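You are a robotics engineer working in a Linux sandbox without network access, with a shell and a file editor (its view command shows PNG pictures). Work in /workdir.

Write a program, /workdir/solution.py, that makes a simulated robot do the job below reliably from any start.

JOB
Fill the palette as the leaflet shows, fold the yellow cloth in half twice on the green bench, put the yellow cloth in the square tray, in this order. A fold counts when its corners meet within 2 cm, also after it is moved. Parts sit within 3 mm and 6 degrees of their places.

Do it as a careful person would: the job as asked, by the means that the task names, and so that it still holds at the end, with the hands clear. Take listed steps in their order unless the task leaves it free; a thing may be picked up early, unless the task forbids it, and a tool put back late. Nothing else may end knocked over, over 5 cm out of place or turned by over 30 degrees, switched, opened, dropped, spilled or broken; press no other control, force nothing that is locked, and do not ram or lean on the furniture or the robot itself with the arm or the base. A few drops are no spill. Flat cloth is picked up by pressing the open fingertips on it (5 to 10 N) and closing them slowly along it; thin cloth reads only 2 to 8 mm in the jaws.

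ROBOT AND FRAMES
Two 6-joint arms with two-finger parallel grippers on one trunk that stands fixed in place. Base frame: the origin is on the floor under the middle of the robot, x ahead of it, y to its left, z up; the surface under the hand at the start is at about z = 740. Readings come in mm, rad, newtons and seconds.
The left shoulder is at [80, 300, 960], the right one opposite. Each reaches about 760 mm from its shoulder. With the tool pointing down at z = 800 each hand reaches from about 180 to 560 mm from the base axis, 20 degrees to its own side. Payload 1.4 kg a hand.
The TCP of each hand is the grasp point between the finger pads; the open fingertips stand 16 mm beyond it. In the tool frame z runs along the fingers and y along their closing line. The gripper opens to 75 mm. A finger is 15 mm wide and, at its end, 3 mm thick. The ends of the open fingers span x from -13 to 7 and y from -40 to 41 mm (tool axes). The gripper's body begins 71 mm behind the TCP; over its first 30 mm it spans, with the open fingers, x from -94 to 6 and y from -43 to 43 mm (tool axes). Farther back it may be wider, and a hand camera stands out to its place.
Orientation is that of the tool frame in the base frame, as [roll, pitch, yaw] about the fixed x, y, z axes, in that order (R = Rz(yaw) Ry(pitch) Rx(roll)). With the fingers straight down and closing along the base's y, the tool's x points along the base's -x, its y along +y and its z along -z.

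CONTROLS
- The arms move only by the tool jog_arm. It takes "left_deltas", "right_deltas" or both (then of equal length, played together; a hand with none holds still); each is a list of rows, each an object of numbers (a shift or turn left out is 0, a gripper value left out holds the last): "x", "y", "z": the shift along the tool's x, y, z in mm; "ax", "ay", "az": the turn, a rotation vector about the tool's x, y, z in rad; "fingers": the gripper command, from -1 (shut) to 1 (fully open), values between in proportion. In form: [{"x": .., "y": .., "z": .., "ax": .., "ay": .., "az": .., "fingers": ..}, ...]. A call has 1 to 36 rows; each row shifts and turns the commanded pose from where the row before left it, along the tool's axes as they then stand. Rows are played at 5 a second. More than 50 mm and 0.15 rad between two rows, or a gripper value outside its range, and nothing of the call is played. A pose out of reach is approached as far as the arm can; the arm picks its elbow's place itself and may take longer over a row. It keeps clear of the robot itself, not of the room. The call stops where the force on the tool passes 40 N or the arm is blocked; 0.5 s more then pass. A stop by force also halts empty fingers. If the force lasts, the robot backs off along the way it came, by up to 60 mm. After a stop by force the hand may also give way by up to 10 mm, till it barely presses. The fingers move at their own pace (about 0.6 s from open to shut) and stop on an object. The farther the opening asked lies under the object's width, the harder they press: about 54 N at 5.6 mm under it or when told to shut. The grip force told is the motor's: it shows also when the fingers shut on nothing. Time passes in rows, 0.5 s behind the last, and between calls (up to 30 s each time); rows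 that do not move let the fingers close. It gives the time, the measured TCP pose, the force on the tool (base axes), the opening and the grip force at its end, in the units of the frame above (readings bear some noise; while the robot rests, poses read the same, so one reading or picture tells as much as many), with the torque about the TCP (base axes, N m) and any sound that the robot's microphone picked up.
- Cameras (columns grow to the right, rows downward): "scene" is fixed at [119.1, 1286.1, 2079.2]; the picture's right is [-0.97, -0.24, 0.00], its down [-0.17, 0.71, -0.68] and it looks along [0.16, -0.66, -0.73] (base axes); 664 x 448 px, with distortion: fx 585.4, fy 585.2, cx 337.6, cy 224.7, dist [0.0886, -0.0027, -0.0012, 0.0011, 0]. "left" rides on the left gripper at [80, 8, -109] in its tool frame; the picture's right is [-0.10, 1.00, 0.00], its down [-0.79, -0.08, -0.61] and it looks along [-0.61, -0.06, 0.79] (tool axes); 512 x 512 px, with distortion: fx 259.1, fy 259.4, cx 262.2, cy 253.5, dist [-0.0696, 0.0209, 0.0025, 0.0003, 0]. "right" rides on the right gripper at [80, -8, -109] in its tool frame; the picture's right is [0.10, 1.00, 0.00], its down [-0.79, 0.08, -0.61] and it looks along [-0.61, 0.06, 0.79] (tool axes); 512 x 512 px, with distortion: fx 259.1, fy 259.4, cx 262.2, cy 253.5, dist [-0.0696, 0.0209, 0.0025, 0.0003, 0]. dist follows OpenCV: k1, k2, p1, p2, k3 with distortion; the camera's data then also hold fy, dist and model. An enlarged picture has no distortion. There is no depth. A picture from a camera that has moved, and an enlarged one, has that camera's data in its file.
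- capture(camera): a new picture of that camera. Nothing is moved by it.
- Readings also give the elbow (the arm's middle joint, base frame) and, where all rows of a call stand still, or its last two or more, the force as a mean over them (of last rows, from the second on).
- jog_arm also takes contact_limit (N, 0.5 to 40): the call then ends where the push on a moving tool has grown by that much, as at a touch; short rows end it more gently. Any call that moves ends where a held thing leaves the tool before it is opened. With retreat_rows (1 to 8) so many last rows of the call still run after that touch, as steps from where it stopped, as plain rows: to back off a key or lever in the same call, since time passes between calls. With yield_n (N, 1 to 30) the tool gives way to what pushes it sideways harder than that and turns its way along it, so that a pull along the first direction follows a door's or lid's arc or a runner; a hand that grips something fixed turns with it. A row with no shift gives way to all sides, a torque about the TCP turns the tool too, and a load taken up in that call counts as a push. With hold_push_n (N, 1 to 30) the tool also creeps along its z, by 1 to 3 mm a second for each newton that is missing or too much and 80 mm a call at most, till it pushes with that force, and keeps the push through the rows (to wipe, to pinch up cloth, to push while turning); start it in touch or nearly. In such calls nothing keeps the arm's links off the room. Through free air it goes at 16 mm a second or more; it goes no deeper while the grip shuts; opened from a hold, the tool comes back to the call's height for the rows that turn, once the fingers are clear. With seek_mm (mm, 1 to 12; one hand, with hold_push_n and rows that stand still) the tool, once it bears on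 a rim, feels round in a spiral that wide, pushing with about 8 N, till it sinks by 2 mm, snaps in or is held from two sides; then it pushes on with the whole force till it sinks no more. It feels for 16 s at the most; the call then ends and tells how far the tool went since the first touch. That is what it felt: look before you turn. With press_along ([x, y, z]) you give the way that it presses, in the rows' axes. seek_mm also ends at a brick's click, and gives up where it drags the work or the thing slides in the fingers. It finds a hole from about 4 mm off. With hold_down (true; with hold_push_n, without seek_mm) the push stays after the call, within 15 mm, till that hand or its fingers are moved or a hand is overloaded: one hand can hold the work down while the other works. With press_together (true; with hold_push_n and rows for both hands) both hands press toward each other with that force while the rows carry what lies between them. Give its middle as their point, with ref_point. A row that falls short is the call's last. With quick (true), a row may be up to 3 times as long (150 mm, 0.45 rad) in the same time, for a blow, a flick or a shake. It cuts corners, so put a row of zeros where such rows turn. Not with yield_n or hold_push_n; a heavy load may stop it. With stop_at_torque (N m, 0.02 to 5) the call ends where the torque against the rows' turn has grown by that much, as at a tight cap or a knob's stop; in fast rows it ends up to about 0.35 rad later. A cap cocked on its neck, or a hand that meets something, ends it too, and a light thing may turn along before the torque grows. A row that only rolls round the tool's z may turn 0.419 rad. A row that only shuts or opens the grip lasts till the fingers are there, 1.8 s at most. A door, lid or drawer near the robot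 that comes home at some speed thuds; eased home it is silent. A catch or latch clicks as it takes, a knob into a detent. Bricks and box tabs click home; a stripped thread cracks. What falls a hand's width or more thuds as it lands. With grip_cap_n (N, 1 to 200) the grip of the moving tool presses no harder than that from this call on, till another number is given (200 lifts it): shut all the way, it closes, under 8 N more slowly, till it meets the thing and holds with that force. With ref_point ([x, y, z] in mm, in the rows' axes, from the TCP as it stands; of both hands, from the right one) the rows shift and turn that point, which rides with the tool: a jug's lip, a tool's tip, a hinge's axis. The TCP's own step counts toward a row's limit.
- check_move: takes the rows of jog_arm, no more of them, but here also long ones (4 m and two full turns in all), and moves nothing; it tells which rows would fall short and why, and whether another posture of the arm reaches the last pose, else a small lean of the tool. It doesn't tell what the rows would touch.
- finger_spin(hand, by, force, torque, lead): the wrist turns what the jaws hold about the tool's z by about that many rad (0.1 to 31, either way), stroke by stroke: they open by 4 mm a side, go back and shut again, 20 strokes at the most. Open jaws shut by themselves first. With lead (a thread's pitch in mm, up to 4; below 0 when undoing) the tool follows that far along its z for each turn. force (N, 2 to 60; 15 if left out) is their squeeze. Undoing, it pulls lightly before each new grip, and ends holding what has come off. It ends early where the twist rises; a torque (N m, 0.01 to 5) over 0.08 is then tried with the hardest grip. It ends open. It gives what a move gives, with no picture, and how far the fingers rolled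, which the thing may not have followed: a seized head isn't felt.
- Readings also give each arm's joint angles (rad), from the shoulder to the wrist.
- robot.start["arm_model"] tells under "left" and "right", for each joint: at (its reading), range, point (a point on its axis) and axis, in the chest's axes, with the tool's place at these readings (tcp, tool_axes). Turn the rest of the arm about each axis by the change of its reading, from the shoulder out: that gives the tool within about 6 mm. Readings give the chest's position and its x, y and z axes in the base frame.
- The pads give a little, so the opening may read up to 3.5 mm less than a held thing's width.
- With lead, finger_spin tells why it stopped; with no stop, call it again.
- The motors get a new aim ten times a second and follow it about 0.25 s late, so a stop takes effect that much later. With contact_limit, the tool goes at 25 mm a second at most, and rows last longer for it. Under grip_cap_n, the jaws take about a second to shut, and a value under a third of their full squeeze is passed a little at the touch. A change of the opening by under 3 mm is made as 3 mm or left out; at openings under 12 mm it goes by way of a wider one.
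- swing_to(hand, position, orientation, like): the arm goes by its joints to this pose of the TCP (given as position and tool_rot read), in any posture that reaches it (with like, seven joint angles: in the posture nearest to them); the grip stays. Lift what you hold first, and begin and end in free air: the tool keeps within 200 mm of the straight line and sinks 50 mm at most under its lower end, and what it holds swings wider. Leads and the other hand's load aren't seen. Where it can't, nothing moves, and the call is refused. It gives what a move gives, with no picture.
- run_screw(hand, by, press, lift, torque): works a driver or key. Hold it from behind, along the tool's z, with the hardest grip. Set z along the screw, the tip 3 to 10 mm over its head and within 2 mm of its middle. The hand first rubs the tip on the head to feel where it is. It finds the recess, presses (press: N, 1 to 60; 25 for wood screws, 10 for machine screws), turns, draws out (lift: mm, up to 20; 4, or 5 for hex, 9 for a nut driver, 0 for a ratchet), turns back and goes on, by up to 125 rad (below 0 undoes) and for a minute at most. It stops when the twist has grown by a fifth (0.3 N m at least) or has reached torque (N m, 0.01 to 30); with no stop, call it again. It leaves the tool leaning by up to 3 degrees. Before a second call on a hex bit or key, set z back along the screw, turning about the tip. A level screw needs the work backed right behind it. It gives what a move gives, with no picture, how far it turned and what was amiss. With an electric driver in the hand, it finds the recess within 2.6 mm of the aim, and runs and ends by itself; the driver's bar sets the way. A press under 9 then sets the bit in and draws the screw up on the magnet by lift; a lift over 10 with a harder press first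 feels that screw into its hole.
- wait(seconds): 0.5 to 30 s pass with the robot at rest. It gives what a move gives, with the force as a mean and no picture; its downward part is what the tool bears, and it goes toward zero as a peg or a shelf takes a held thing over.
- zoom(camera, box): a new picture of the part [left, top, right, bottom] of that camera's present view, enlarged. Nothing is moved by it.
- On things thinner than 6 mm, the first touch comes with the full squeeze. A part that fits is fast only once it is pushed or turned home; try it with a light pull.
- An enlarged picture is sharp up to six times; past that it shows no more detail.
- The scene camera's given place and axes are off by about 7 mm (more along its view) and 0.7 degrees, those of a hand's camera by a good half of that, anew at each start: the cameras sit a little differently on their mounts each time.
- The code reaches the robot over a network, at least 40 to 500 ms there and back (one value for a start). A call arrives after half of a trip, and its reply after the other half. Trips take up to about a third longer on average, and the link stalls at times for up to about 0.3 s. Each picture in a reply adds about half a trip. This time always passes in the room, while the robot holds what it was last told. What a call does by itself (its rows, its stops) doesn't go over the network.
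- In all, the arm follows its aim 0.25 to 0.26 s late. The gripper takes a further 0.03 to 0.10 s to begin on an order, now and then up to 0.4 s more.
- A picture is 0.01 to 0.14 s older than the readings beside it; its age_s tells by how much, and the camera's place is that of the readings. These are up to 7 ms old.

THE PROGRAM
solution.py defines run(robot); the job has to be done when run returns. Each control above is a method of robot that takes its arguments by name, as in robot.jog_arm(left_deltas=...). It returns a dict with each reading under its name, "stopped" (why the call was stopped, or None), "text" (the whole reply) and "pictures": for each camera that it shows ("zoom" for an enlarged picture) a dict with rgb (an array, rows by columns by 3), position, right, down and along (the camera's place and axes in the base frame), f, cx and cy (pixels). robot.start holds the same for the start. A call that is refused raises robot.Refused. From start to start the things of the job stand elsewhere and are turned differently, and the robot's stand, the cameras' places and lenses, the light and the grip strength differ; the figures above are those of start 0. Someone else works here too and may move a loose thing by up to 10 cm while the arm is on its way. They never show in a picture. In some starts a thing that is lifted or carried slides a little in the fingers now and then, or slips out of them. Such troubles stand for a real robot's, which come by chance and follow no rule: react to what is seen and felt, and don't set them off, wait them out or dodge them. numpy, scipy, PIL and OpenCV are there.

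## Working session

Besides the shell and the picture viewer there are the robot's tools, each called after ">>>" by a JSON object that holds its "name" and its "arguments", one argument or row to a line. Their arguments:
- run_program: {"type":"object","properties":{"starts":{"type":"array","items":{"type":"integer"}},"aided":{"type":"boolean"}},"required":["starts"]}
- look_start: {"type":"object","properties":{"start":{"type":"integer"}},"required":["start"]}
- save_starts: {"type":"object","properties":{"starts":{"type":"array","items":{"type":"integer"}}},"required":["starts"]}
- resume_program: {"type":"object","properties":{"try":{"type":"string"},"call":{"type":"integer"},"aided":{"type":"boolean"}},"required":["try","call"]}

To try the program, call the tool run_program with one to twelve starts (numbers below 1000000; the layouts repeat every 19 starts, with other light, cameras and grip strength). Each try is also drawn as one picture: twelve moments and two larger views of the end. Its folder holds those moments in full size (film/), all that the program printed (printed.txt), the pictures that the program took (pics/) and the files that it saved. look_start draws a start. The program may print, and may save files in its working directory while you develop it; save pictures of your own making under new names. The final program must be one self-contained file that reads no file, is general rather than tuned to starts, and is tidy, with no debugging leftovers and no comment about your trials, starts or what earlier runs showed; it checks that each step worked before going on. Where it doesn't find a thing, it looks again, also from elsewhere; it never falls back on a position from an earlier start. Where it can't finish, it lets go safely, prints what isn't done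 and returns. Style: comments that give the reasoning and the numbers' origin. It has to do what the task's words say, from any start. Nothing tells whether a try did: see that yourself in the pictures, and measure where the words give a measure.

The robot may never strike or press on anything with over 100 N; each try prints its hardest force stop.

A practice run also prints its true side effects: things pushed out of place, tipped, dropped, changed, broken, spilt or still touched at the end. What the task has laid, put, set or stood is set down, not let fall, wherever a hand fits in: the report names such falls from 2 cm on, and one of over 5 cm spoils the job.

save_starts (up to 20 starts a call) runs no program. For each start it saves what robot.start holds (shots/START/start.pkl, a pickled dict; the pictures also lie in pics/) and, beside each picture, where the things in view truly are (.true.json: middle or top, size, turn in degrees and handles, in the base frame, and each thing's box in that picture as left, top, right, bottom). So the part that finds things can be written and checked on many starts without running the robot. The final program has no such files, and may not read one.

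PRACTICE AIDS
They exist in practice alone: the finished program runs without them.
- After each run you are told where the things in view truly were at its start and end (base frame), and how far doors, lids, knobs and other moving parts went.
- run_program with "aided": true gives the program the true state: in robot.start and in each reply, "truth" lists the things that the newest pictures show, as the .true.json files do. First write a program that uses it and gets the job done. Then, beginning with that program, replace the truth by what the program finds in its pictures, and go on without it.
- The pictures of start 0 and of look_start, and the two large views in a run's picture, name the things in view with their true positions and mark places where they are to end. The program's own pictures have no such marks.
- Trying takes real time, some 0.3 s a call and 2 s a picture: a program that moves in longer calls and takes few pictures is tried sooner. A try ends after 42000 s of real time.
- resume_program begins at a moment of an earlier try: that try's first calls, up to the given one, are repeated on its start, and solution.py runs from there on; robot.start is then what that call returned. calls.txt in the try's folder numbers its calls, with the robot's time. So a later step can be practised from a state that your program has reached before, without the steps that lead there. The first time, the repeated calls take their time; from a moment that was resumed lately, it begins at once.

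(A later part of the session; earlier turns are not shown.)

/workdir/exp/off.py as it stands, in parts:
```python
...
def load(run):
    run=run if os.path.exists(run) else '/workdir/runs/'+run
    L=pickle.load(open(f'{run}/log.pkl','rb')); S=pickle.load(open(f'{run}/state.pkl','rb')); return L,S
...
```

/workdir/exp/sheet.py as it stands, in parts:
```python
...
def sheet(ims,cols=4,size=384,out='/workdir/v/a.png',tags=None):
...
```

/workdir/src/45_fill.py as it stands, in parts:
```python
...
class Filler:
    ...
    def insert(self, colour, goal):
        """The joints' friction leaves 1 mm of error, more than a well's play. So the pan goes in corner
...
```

View /workdir/v/a.png

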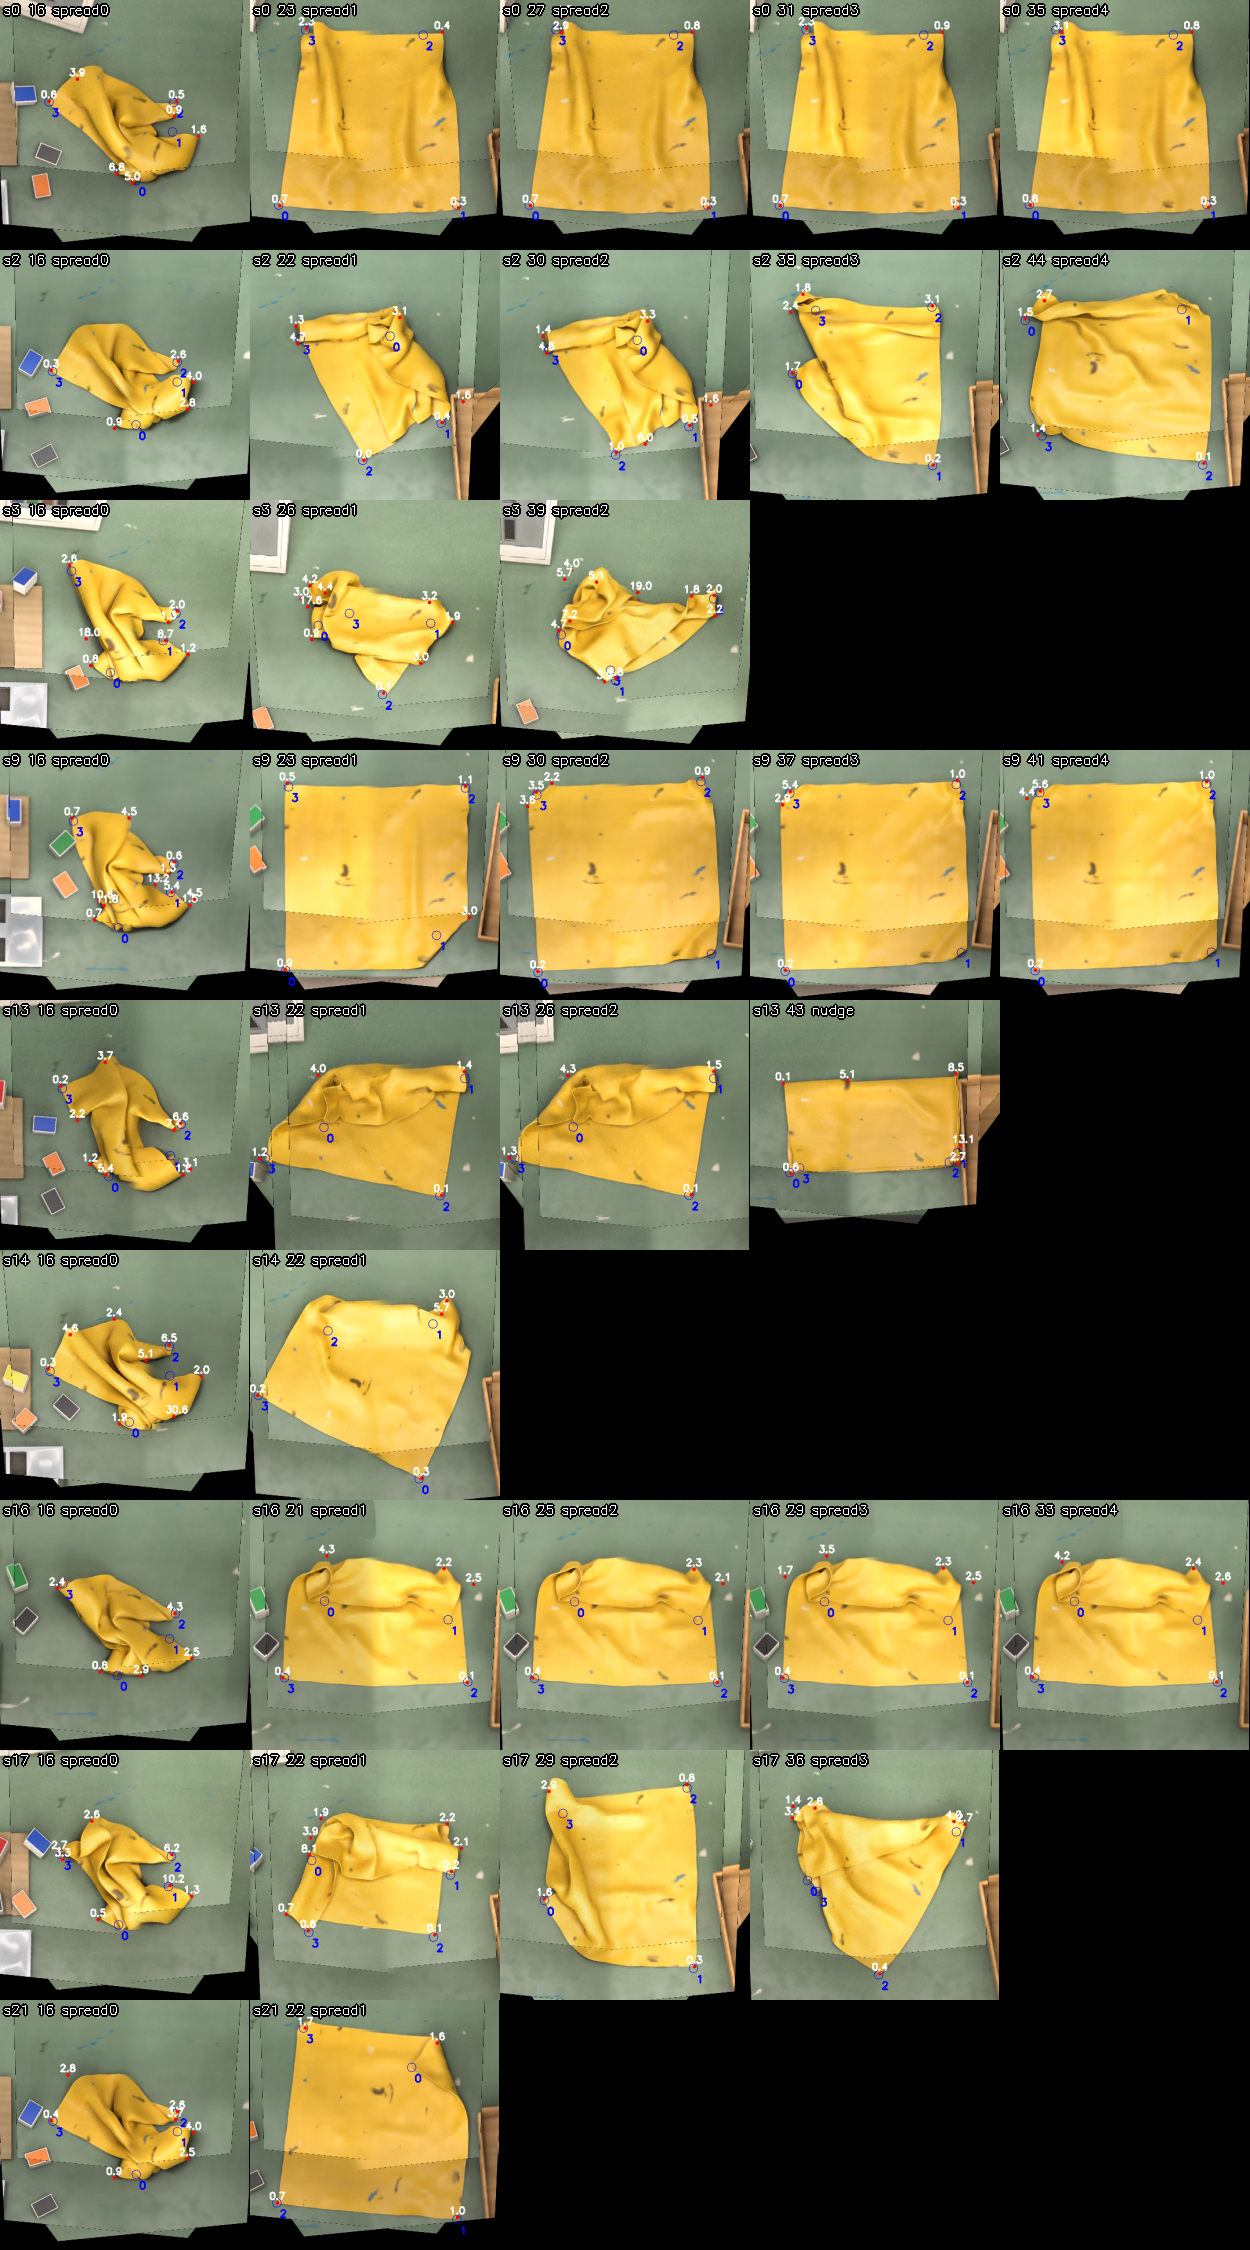

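```bash
cd /workdir; python3 - <<'E'
import sys,pickle
sys.path.insert(0,'exp'); from sheet import sheet
ims=[];tags=[]
for s,ids in ((21,range(24,33)),(13,range(28,37)),(14,range(24,31))):
    L=pickle.load(open(f'runs/022_start{s}/log.pkl','rb'))
    for i in list(ids)[:7]:
        ims.append(L[i]['pic']['rgb'][:,:,::-1]); tags.append(f"s{s} {i} {L[i]['cam'][0]} {L[i]['tag']}")
sheet(ims,7,270,tags=tags)
E
cat src/60_clothsee.py
```

```text
# ------------------------------------------------------------------ seeing the cloth

SIDE = 305.0           # of the square cloth, measured on pictures of it spread out
CLOTH_TOP = BENCH + 1.5


class Tip:
    """A point of the cloth's outline in one picture, as it would lie if it were flat on the bench."""

    def __init__(self, view, one, other):
        """`one` and `other` are the outline's points on its two sides, from the tip outward."""
        lines = []
        for side in (one[3:], other[3:]):
            middle = side.mean(0)
            along = np.linalg.svd(side - middle)[2][0]
            lines.append((middle, along * np.sign(along @ (side[-1] - side[0]))))
        (a, self.first), (b, self.second) = lines
        meet = a + self.first * np.linalg.lstsq(np.column_stack([self.first, -self.second]), b - a, rcond=None)[0][0]
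        self.blunt = norm(meet - one[0])
        self.bent = max(np.std(np.cross(side - middle, along)[:, 2]) for side, (middle, along) in zip((one[3:], other[3:]), lines))
        self.point = meet if self.blunt < 3 else one[0]
        self.inward = unit(self.first + self.second)
        self.angle = np.arccos(np.clip(self.first @ self.second, -1, 1))
        self.view, self.ray = view, unit(self.point - view.pose[:3, 3])
        # A real corner that lies flat is square, straight to 0.25 mm and sharp to 1.5 mm; the end of a fold is rounder.
        self.doubt = (abs(self.angle - np.pi / 2) / (35 * DEG) + max(0, self.bent - 0.25) / 0.5 + max(0, self.blunt - 1.5) / 1.5)


def tips_in(view, reach=22):
    """The pointed parts of the cloth's outline, each judged by `reach` mm on both sides."""
    yellow = cv2.morphologyEx(materials(view)[2].astype(np.uint8), cv2.MORPH_OPEN, np.ones((2, 2), np.uint8))
    clear = cv2.erode(view.clear_of_hand().astype(np.uint8), np.ones((5, 5), np.uint8), borderValue=0)
    tips = []
    for contour in cv2.findContours(yellow, cv2.RETR_EXTERNAL, cv2.CHAIN_APPROX_NONE)[0]:
        if cv2.contourArea(contour) < 1000:
            continue
        pixels = ndimage.gaussian_filter1d(contour[:, 0].astype(float), 1.0, axis=0, mode="wrap")
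        points = view.on_plane(pixels, CLOTH_TOP)
        run = np.r_[0, np.cumsum(norm(np.diff(points, axis=0)))]
        steps = np.arange(0, run[-1], 1.0)
        free = np.interp(steps, run, sample(clear, pixels)) > 0.99
        points = np.column_stack([np.interp(steps, run, column) for column in points.T])
        sense = np.sign(np.cross(points, np.roll(points, -1, axis=0))[:, 2].sum())
        turn = 0
        for span in (reach // 3, reach):
            back, ahead = points - np.roll(points, span, axis=0), np.roll(points, -span, axis=0) - points
            turn = turn + sense * np.arctan2(np.cross(back, ahead)[:, 2], (back * ahead).sum(1)) / 2
        peaks = (turn == ndimage.maximum_filter1d(turn, reach, mode="wrap")) & (turn > 45 * DEG)
        for index in np.flatnonzero(peaks & ndimage.minimum_filter1d(free, reach + 1, mode="wrap")):
            sides = [(index + way * np.arange(reach)) % len(points) for way in (-1, 1)]
            tips.append(Tip(view, *(points[side[free[side]]] for side in sides)))
    return tips


class Corner:
    """Where the rays to some tips meet, and how doubtful it is that a real corner lies flat there."""

    def __init__(self, tips):
        across = [np.eye(3) - np.outer(tip.ray, tip.ray) for tip in tips]
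        lowest = 0.003 * np.outer(UP, UP)  # a lone ray ends on the bench
        self.point = np.linalg.solve(sum(across) + lowest, sum(A @ tip.point for A, tip in zip(across, tips)) + lowest @ tips[0].point)
        self.miss = max(norm(A @ (self.point - tip.point)) for A, tip in zip(across, tips))
        self.height = self.point[2] - CLOTH_TOP
        self.inward = unit(sum(tip.inward for tip in tips))
        lone = len({tip.view.arm for tip in tips}) == 1
        self.doubt = np.median([tip.doubt for tip in tips]) + max(0, self.height - 6) / 15 + 0.7 * lone
        self.point[2] = BENCH


class Cloth:
    """The cloth as pictures from several places show it."""

    grid = Grid((100, -600), (800, 600), 2.0)

    def __init__(self, views):
        grid = self.grid
        yellow, other = np.zeros((2,) + grid.shape)
        for view in views:
            mask = ndimage.binary_fill_holes(materials(view)[2])
            yellow += view.from_above(mask, grid, CLOTH_TOP)
            other += view.from_above(view.clear_of_hand(4) & ~mask, grid, CLOTH_TOP)
        self.mask = ndimage.binary_fill_holes(largest_part(ndimage.binary_opening(yellow > other + 0.4, iterations=2)))
        self.points = grid.points(BENCH)[self.mask]
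        self.area = len(self.points) * grid.cell ** 2
        if self.area < 4000:
            raise Disturbed("the cloth is nowhere to be seen")
        self.middle = self.points.mean(0)
        self.whole = (yellow + other)[ndimage.binary_dilation(self.mask, iterations=2)].min() > 0.3
        to_cloth = depth_inside(~self.mask, grid.cell)
        tips = sorted((tip for view in views for tip in tips_in(view) if grid.sample(to_cloth, tip.point[None])[0] < 25), key=lambda tip: tip.doubt)
        self.corners = []
        while tips:
            same = [tips.pop(0)]
            for tip in sorted(tips, key=lambda tip: norm(tip.point - same[0].point)):
                joined = Corner(same + [tip])
                if all(tip.view is not each.view for each in same) and tip.inward @ same[0].inward > 0.6 and joined.miss < 5 and -12 < joined.height < 50:
                    same.append(tip)
                    tips.remove(tip)
            if all(norm(Corner(same).point - corner.point) > 12 for corner in self.corners):
                self.corners.append(Corner(same))

    def frame(self):
        """The corners of the smallest rectangle round the cloth: near right, far right, far left, near left."""
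        box = np.array([at_height(xy, BENCH) for xy in cv2.boxPoints(cv2.minAreaRect(self.points[:, :2].astype(np.float32)))])
        return np.array(sorted(box, key=lambda corner: heading(corner - box.mean(0))))

    def corner_near(self, point, within):
        return min((corner for corner in self.corners if norm(corner.point - point) < within), key=lambda corner: corner.doubt, default=None)


def see_cloth(rig, middle):
    """Both hands look down on the cloth, on its near part and on its far part."""
    draw_back(rig)
    for _ in range(3):
        views = []
        for x in np.clip(middle[0] + np.array([-105, 10]), [255, 300], [400, 470]):
            places = {arm: np.array([x, np.clip(middle[1], -130, 130) + arm.side * 150, 1000]) for arm in rig.arms}
            rig.move_both({arm: [leaning(arm, place, 0.0)] for arm, place in places.items()}, opening=JAW)
            views += [rig.look(arm, middle, 470) for arm in rig.arms]
        cloth = Cloth(views)
        if cloth.whole and norm(cloth.middle - middle) < 110:
            break
        middle = cloth.middle
    return cloth


def sight_corner(rig, arm, point, inward, within):
    """A corner's place as a hand's own camera sees it from close by, or None."""
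    tips = [tip for tip in tips_in(rig.look(arm, point, 140), 18) if norm(tip.point - point) < within and tip.inward @ inward > 0.7]
    tip = min(tips, key=lambda tip: tip.doubt + norm(tip.point - point) / 8, default=None)
    return tip and at_height(tip.point, BENCH)
```

View /workdir/v/a.png

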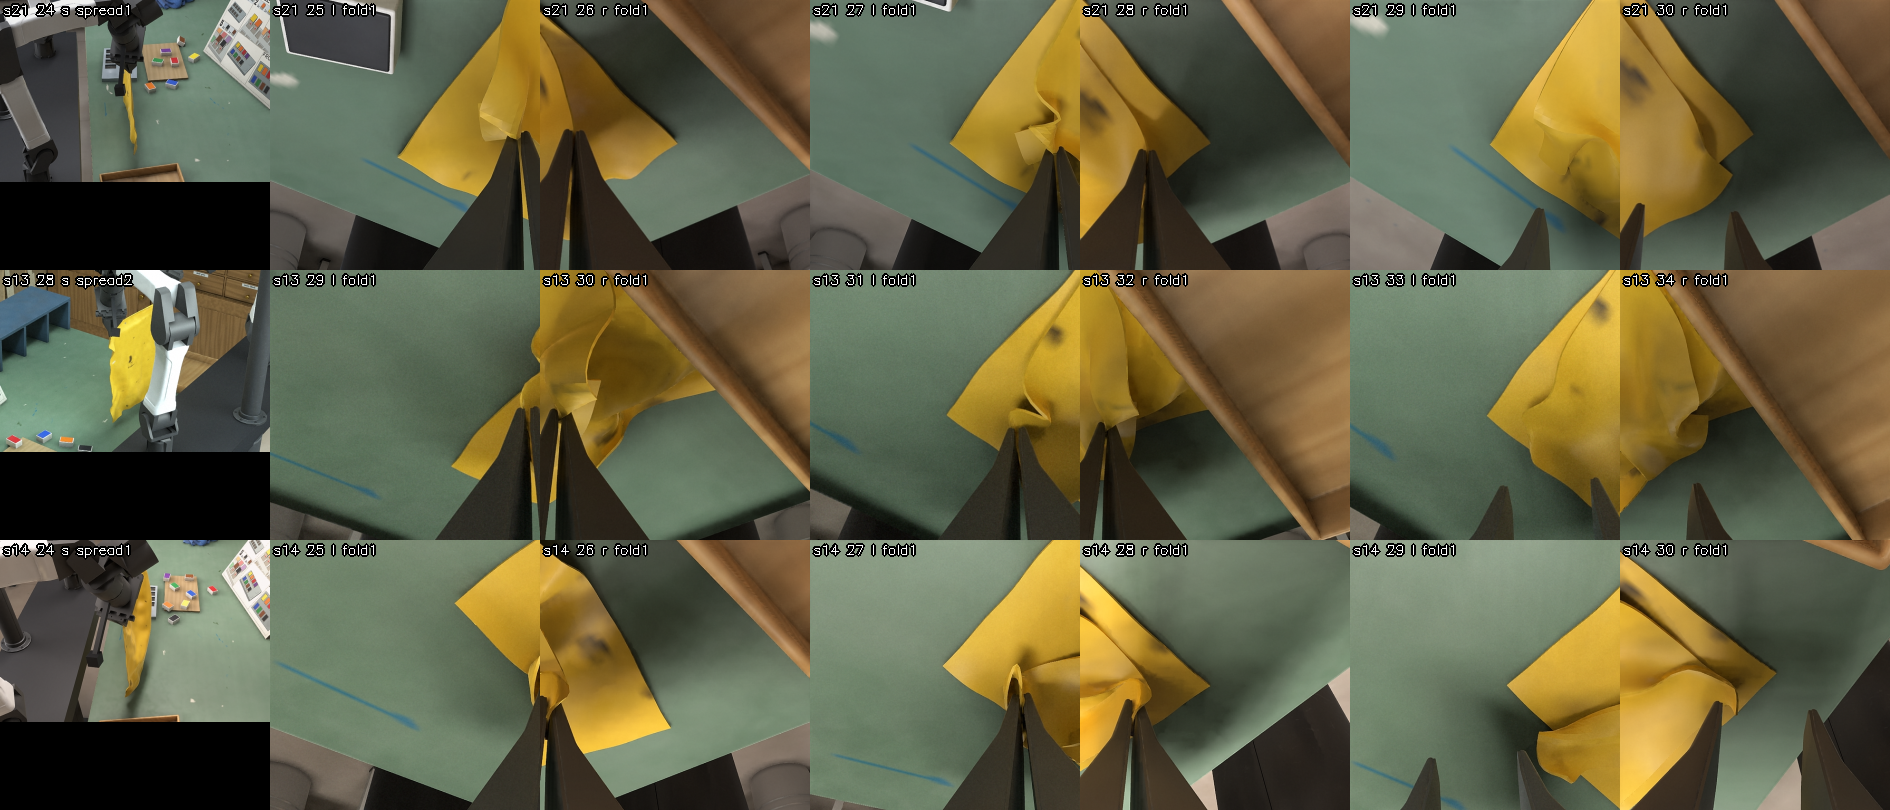

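```bash
cd /workdir; python3 - <<'E'
import sys,pickle
sys.path.insert(0,'exp'); from sheet import sheet
ims=[];tags=[]
for s,ids in ((9,[18,19,25,26,32,33,43,44]),(0,[18,19]),(2,[33,34,39,40]),(19,[18,19])):
    L=pickle.load(open(f'runs/022_start{s}/log.pkl','rb'))
    for i in ids:
        if i<len(L) and L[i]['cam']=='scene': ims.append(L[i]['pic']['rgb'][:,:,::-1]); tags.append(f"s{s} {i} {L[i]['cam'][0]} {L[i]['tag']}")
L=pickle.load(open(f'runs/022_start9/log.pkl','rb'))
for i in (20,27,34,21): ims.append(L[i]['pic']['rgb'][:,:,::-1]); tags.append(f"s9 {i} {L[i]['cam'][0]} {L[i]['tag']}")
sheet(ims,4,440,tags=tags)
print(L[-1]['truth']['yellow cloth'])
E
ls runs/022_start9 runs/022_start9/film
```

```text
{'name': 'yellow cloth', 'centre': [310.0, -9.0, 926.0], 'corners': [[310.0, -169.0, 988.0], [305.0, 147.0, 949.0], [291.0, 151.0, 775.0], [302.0, -168.0, 1019.0]], 'top_z': 1077.0, 'own_corners': [[291.0, 151.0, 775.0], [304.0, -149.0, 779.0], [308.0, -145.0, 1065.0], [315.0, 121.0, 1071.0]], 'lies_open': 0.1}
runs/022_start9:
calls.txt
film
film.png
log.pkl
notes.txt
pics
printed.txt
solution.py
state.pkl
trials.txt

runs/022_start9/film:
00_0s.png
01_20s.png
02_40s.png
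03_68s.png
04_90s.png
05_111s.png
06_133s.png
07_161s.png
08_190s.png
09_229s.png
10_277s.png
11_313s.png
```

View /workdir/v/a.png

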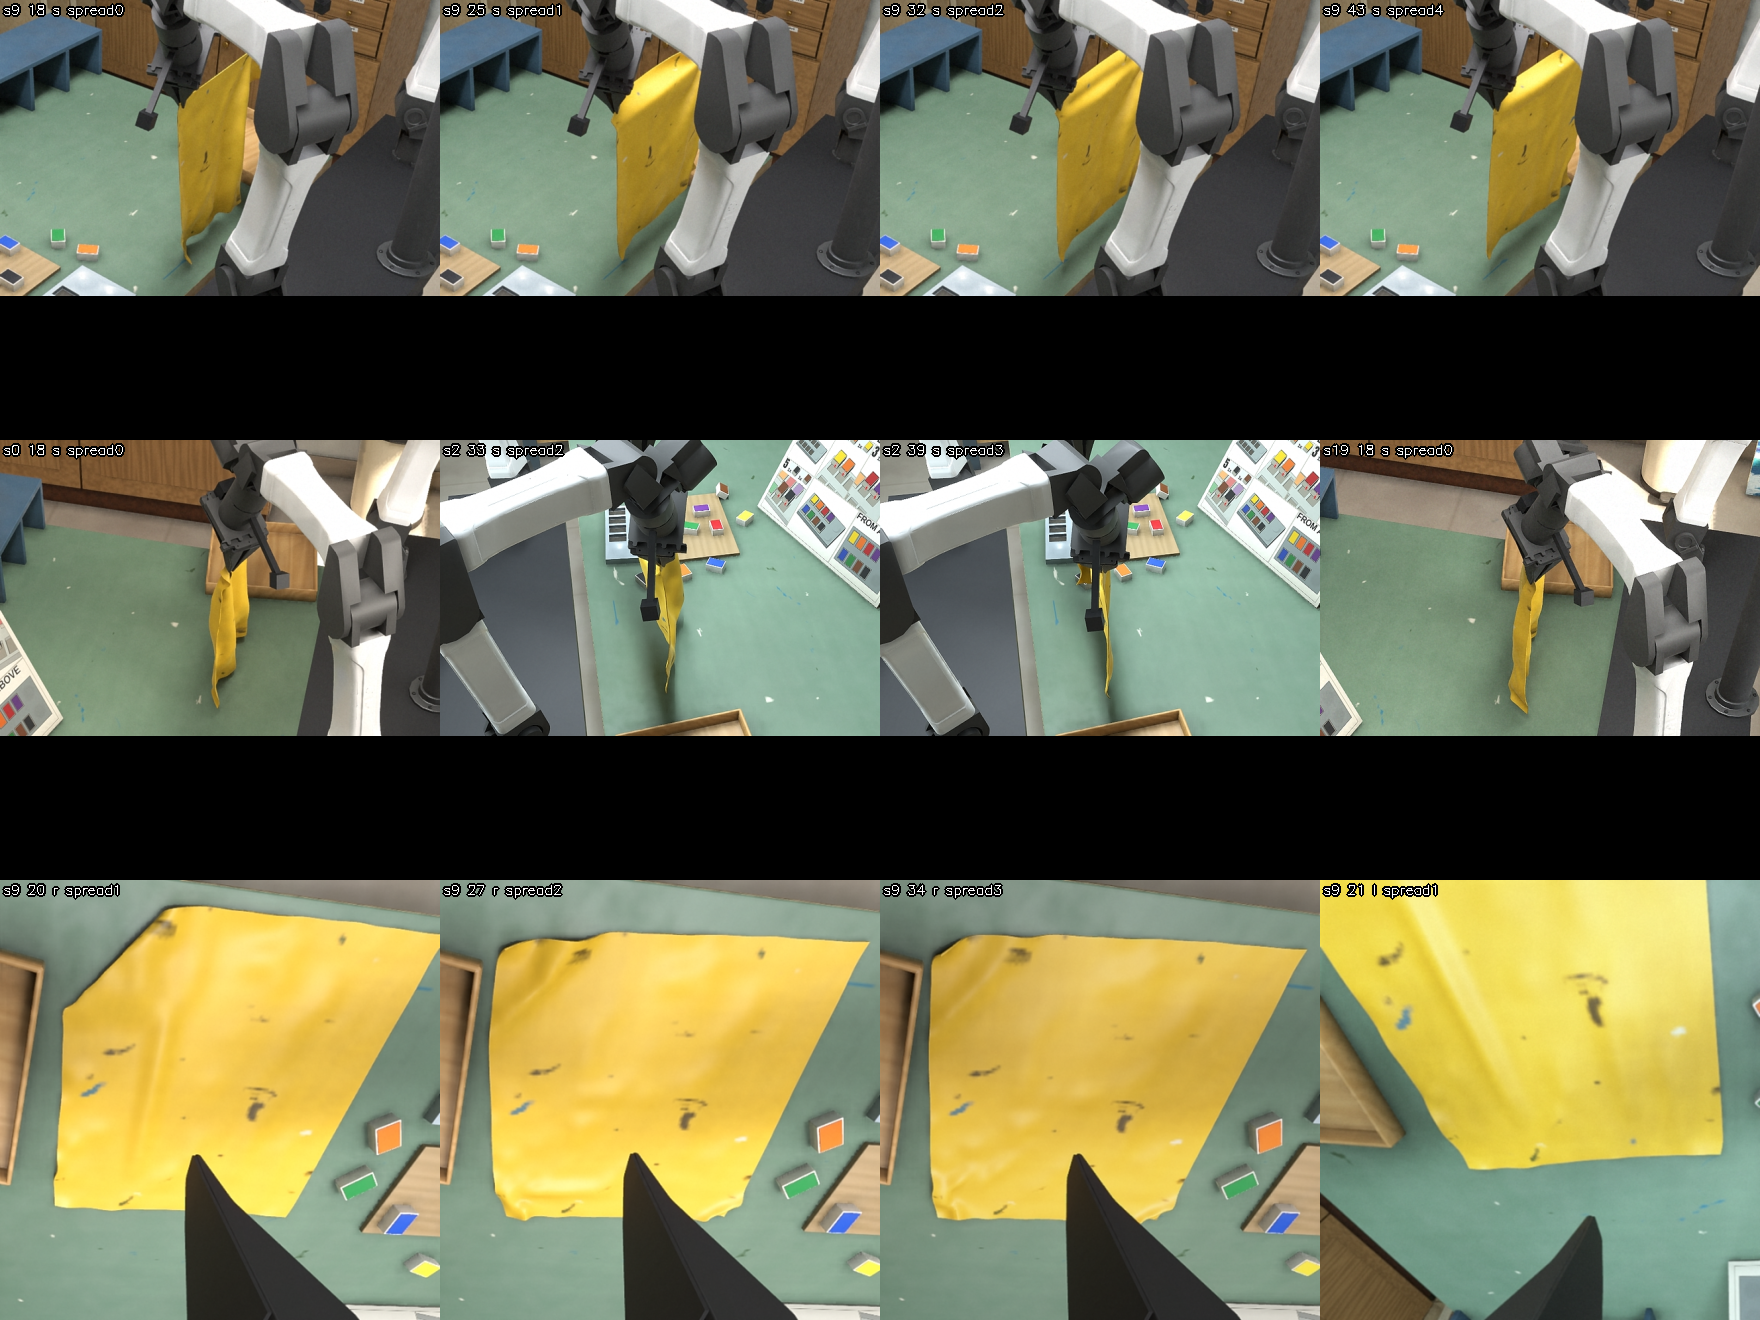

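```bash
cd /workdir; python3 - <<'E'
import sys,pickle
sys.path.insert(0,'exp'); from sheet import sheet
ims=[];tags=[]
L=pickle.load(open(f'runs/022_start9/log.pkl','rb'))
print([(i,l['cam'][0],l['tag'],round(l['time'])) for i,l in enumerate(L)][14:])
for i in (16,17,23,24,30,31,41,42): ims.append(L[i]['pic']['rgb'][:,:,::-1]); tags.append(f"s9 {i} {L[i]['cam'][0]} {L[i]['tag']}")
L=pickle.load(open(f'runs/022_start2/log.pkl','rb'))
for i in (44,45,46,41): ims.append(L[i]['pic']['rgb'][:,:,::-1]); tags.append(f"s2 {i} {L[i]['cam'][0]} {L[i]['tag']}")
sheet(ims,4,440,tags=tags)
E
grep -h -o '"outer[^}]*' runs/022_*/trials.txt | awk -F'[ ,:]+' '{print $2,$4,$6,"slid",$8,"zp",$10,"w0",$12}' | sort | head -80 | column -c 200
```

```text
[(14, 'l', 'spread0', 42), (15, 'r', 'spread0', 42), (16, 'r', 'spread0', 49), (17, 'l', 'spread0', 65), (18, 's', 'spread0', 90), (19, 'l', 'spread1', 104), (20, 'r', 'spread1', 104), (21, 'l', 'spread1', 106), (22, 'r', 'spread1', 106), (23, 'l', 'spread1', 113), (24, 'r', 'spread1', 128), (25, 's', 'spread1', 155), (26, 'l', 'spread2', 169), (27, 'r', 'spread2', 169), (28, 'l', 'spread2', 171), (29, 'r', 'spread2', 171), (30, 'r', 'spread2', 178), (31, 'l', 'spread2', 191), (32, 's', 'spread2', 220), (33, 'l', 'spread3', 234), (34, 'r', 'spread3', 234), (35, 'l', 'spread3', 236), (36, 'r', 'spread3', 236), (37, 'l', 'spread4', 251), (38, 'r', 'spread4', 251), (39, 'l', 'spread4', 253), (40, 'r', 'spread4', 253), (41, 'r', 'spread4', 260), (42, 'l', 'spread4', 280), (43, 's', 'spread4', 304)]Traceback (most recent call last):
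  File "<stdin>", line 8, in <module>
IndexError: list index out of range
bash: column: command not found
```

View /workdir/v/a.png

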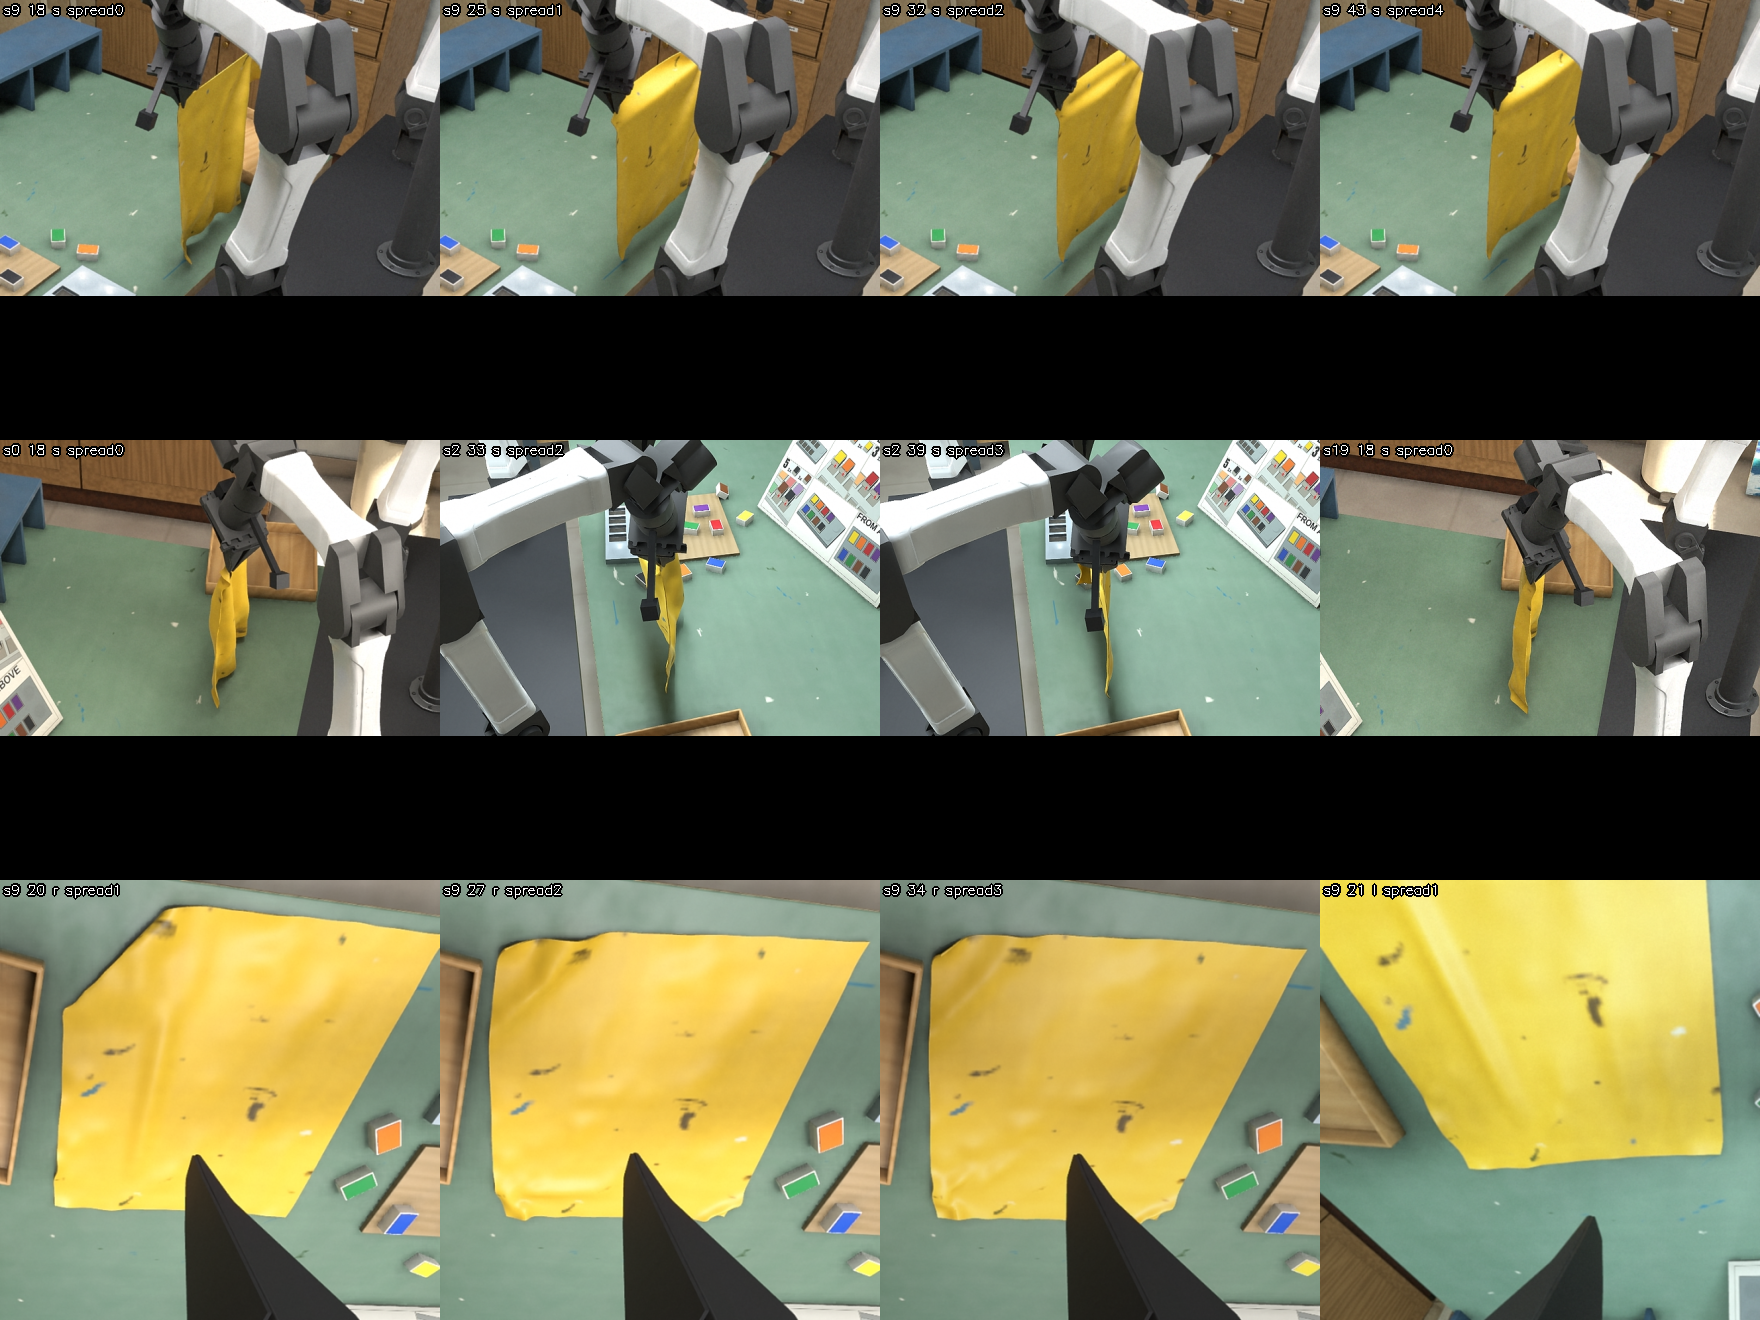

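```bash
cd /workdir; python3 - <<'E'
import sys,pickle
sys.path.insert(0,'exp'); from sheet import sheet
ims=[];tags=[]
L=pickle.load(open(f'runs/022_start9/log.pkl','rb'))
for i in (23,24,30,31,41,42): ims.append(L[i]['pic']['rgb'][:,:,::-1]); tags.append(f"s9 {i} {L[i]['cam'][0]} {L[i]['tag']}")
sheet(ims,3,400,tags=tags)
import glob,json
T=[json.loads(l)|{'s':f.split('start')[1].split('/')[0]} for f in glob.glob('runs/022_*/trials.txt') for l in open(f)]
for k in sorted({(t['outer'],t['open'],t['force']) for t in T}):
    print(k,[(t['slid'],t['zp'],t['w0']) for t in T if (t['outer'],t['open'],t['force'])==k and t['doubt']<1.3])
E
```

```text
(-6.0, 42.0, 5.0) [(15.6, 2.8, 1.9), (10.8, 5.0, 2.1), (10.5, 3.4, 2.1), (5.4, 2.0, 2.3), (11.7, 2.0, 1.9), (-9.2, 6.1, 1.6), (-1.0, 3.9, 2.5), (3.0, 3.0, 3.1)]
(-6.0, 42.0, 9.0) [(12.1, 8.0, 3.6), (19.3, 1.9, 2.2), (16.7, 1.1, 1.6), (3.3, 1.9, 2.8), (2.0, -0.2, 2.2), (-0.3, 1.4, 2.5), (2.8, 0.2, 1.8)]
(8.0, 32.0, 5.0) [(6.6, 5.4, 1.6), (7.5, 8.7, 0.0), (5.3, 8.3, 31.9), (6.2, 3.2, 0.0)]
(8.0, 32.0, 9.0) [(9.0, 4.8, 2.4), (5.5, 7.2, 1.8), (-5.6, 3.1, 1.9), (14.9, 2.3, 0.0), (7.7, 4.8, 2.1), (9.9, 5.3, 3.1), (5.8, 1.7, 0.0)]
(8.0, 40.0, 5.0) [(9.8, 2.7, 2.6), (9.0, 2.7, 3.1), (-0.5, 2.9, 2.6)]
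(8.0, 40.0, 9.0) [(0.9, 2.8, 40.0)]
(8.0, 44.0, 5.0) [(1.2, 0.7, 2.0), (5.4, 7.1, 0.0), (7.5, 8.0, 6.1), (2.6, -0.5, 1.8), (7.9, 4.1, 1.6), (3.3, 1.5, 2.5), (1.9, 1.8, 2.1), (0.1, 1.8, 1.9), (-5.9, 2.8, 2.2)]
(8.0, 44.0, 9.0) [(4.4, 6.7, 0.0), (16.6, 2.2, 0.0), (16.8, 6.2, 3.8), (14.2, 8.5, 3.6), (14.7, 8.4, 0.0), (12.7, 3.6, 1.9)]
```

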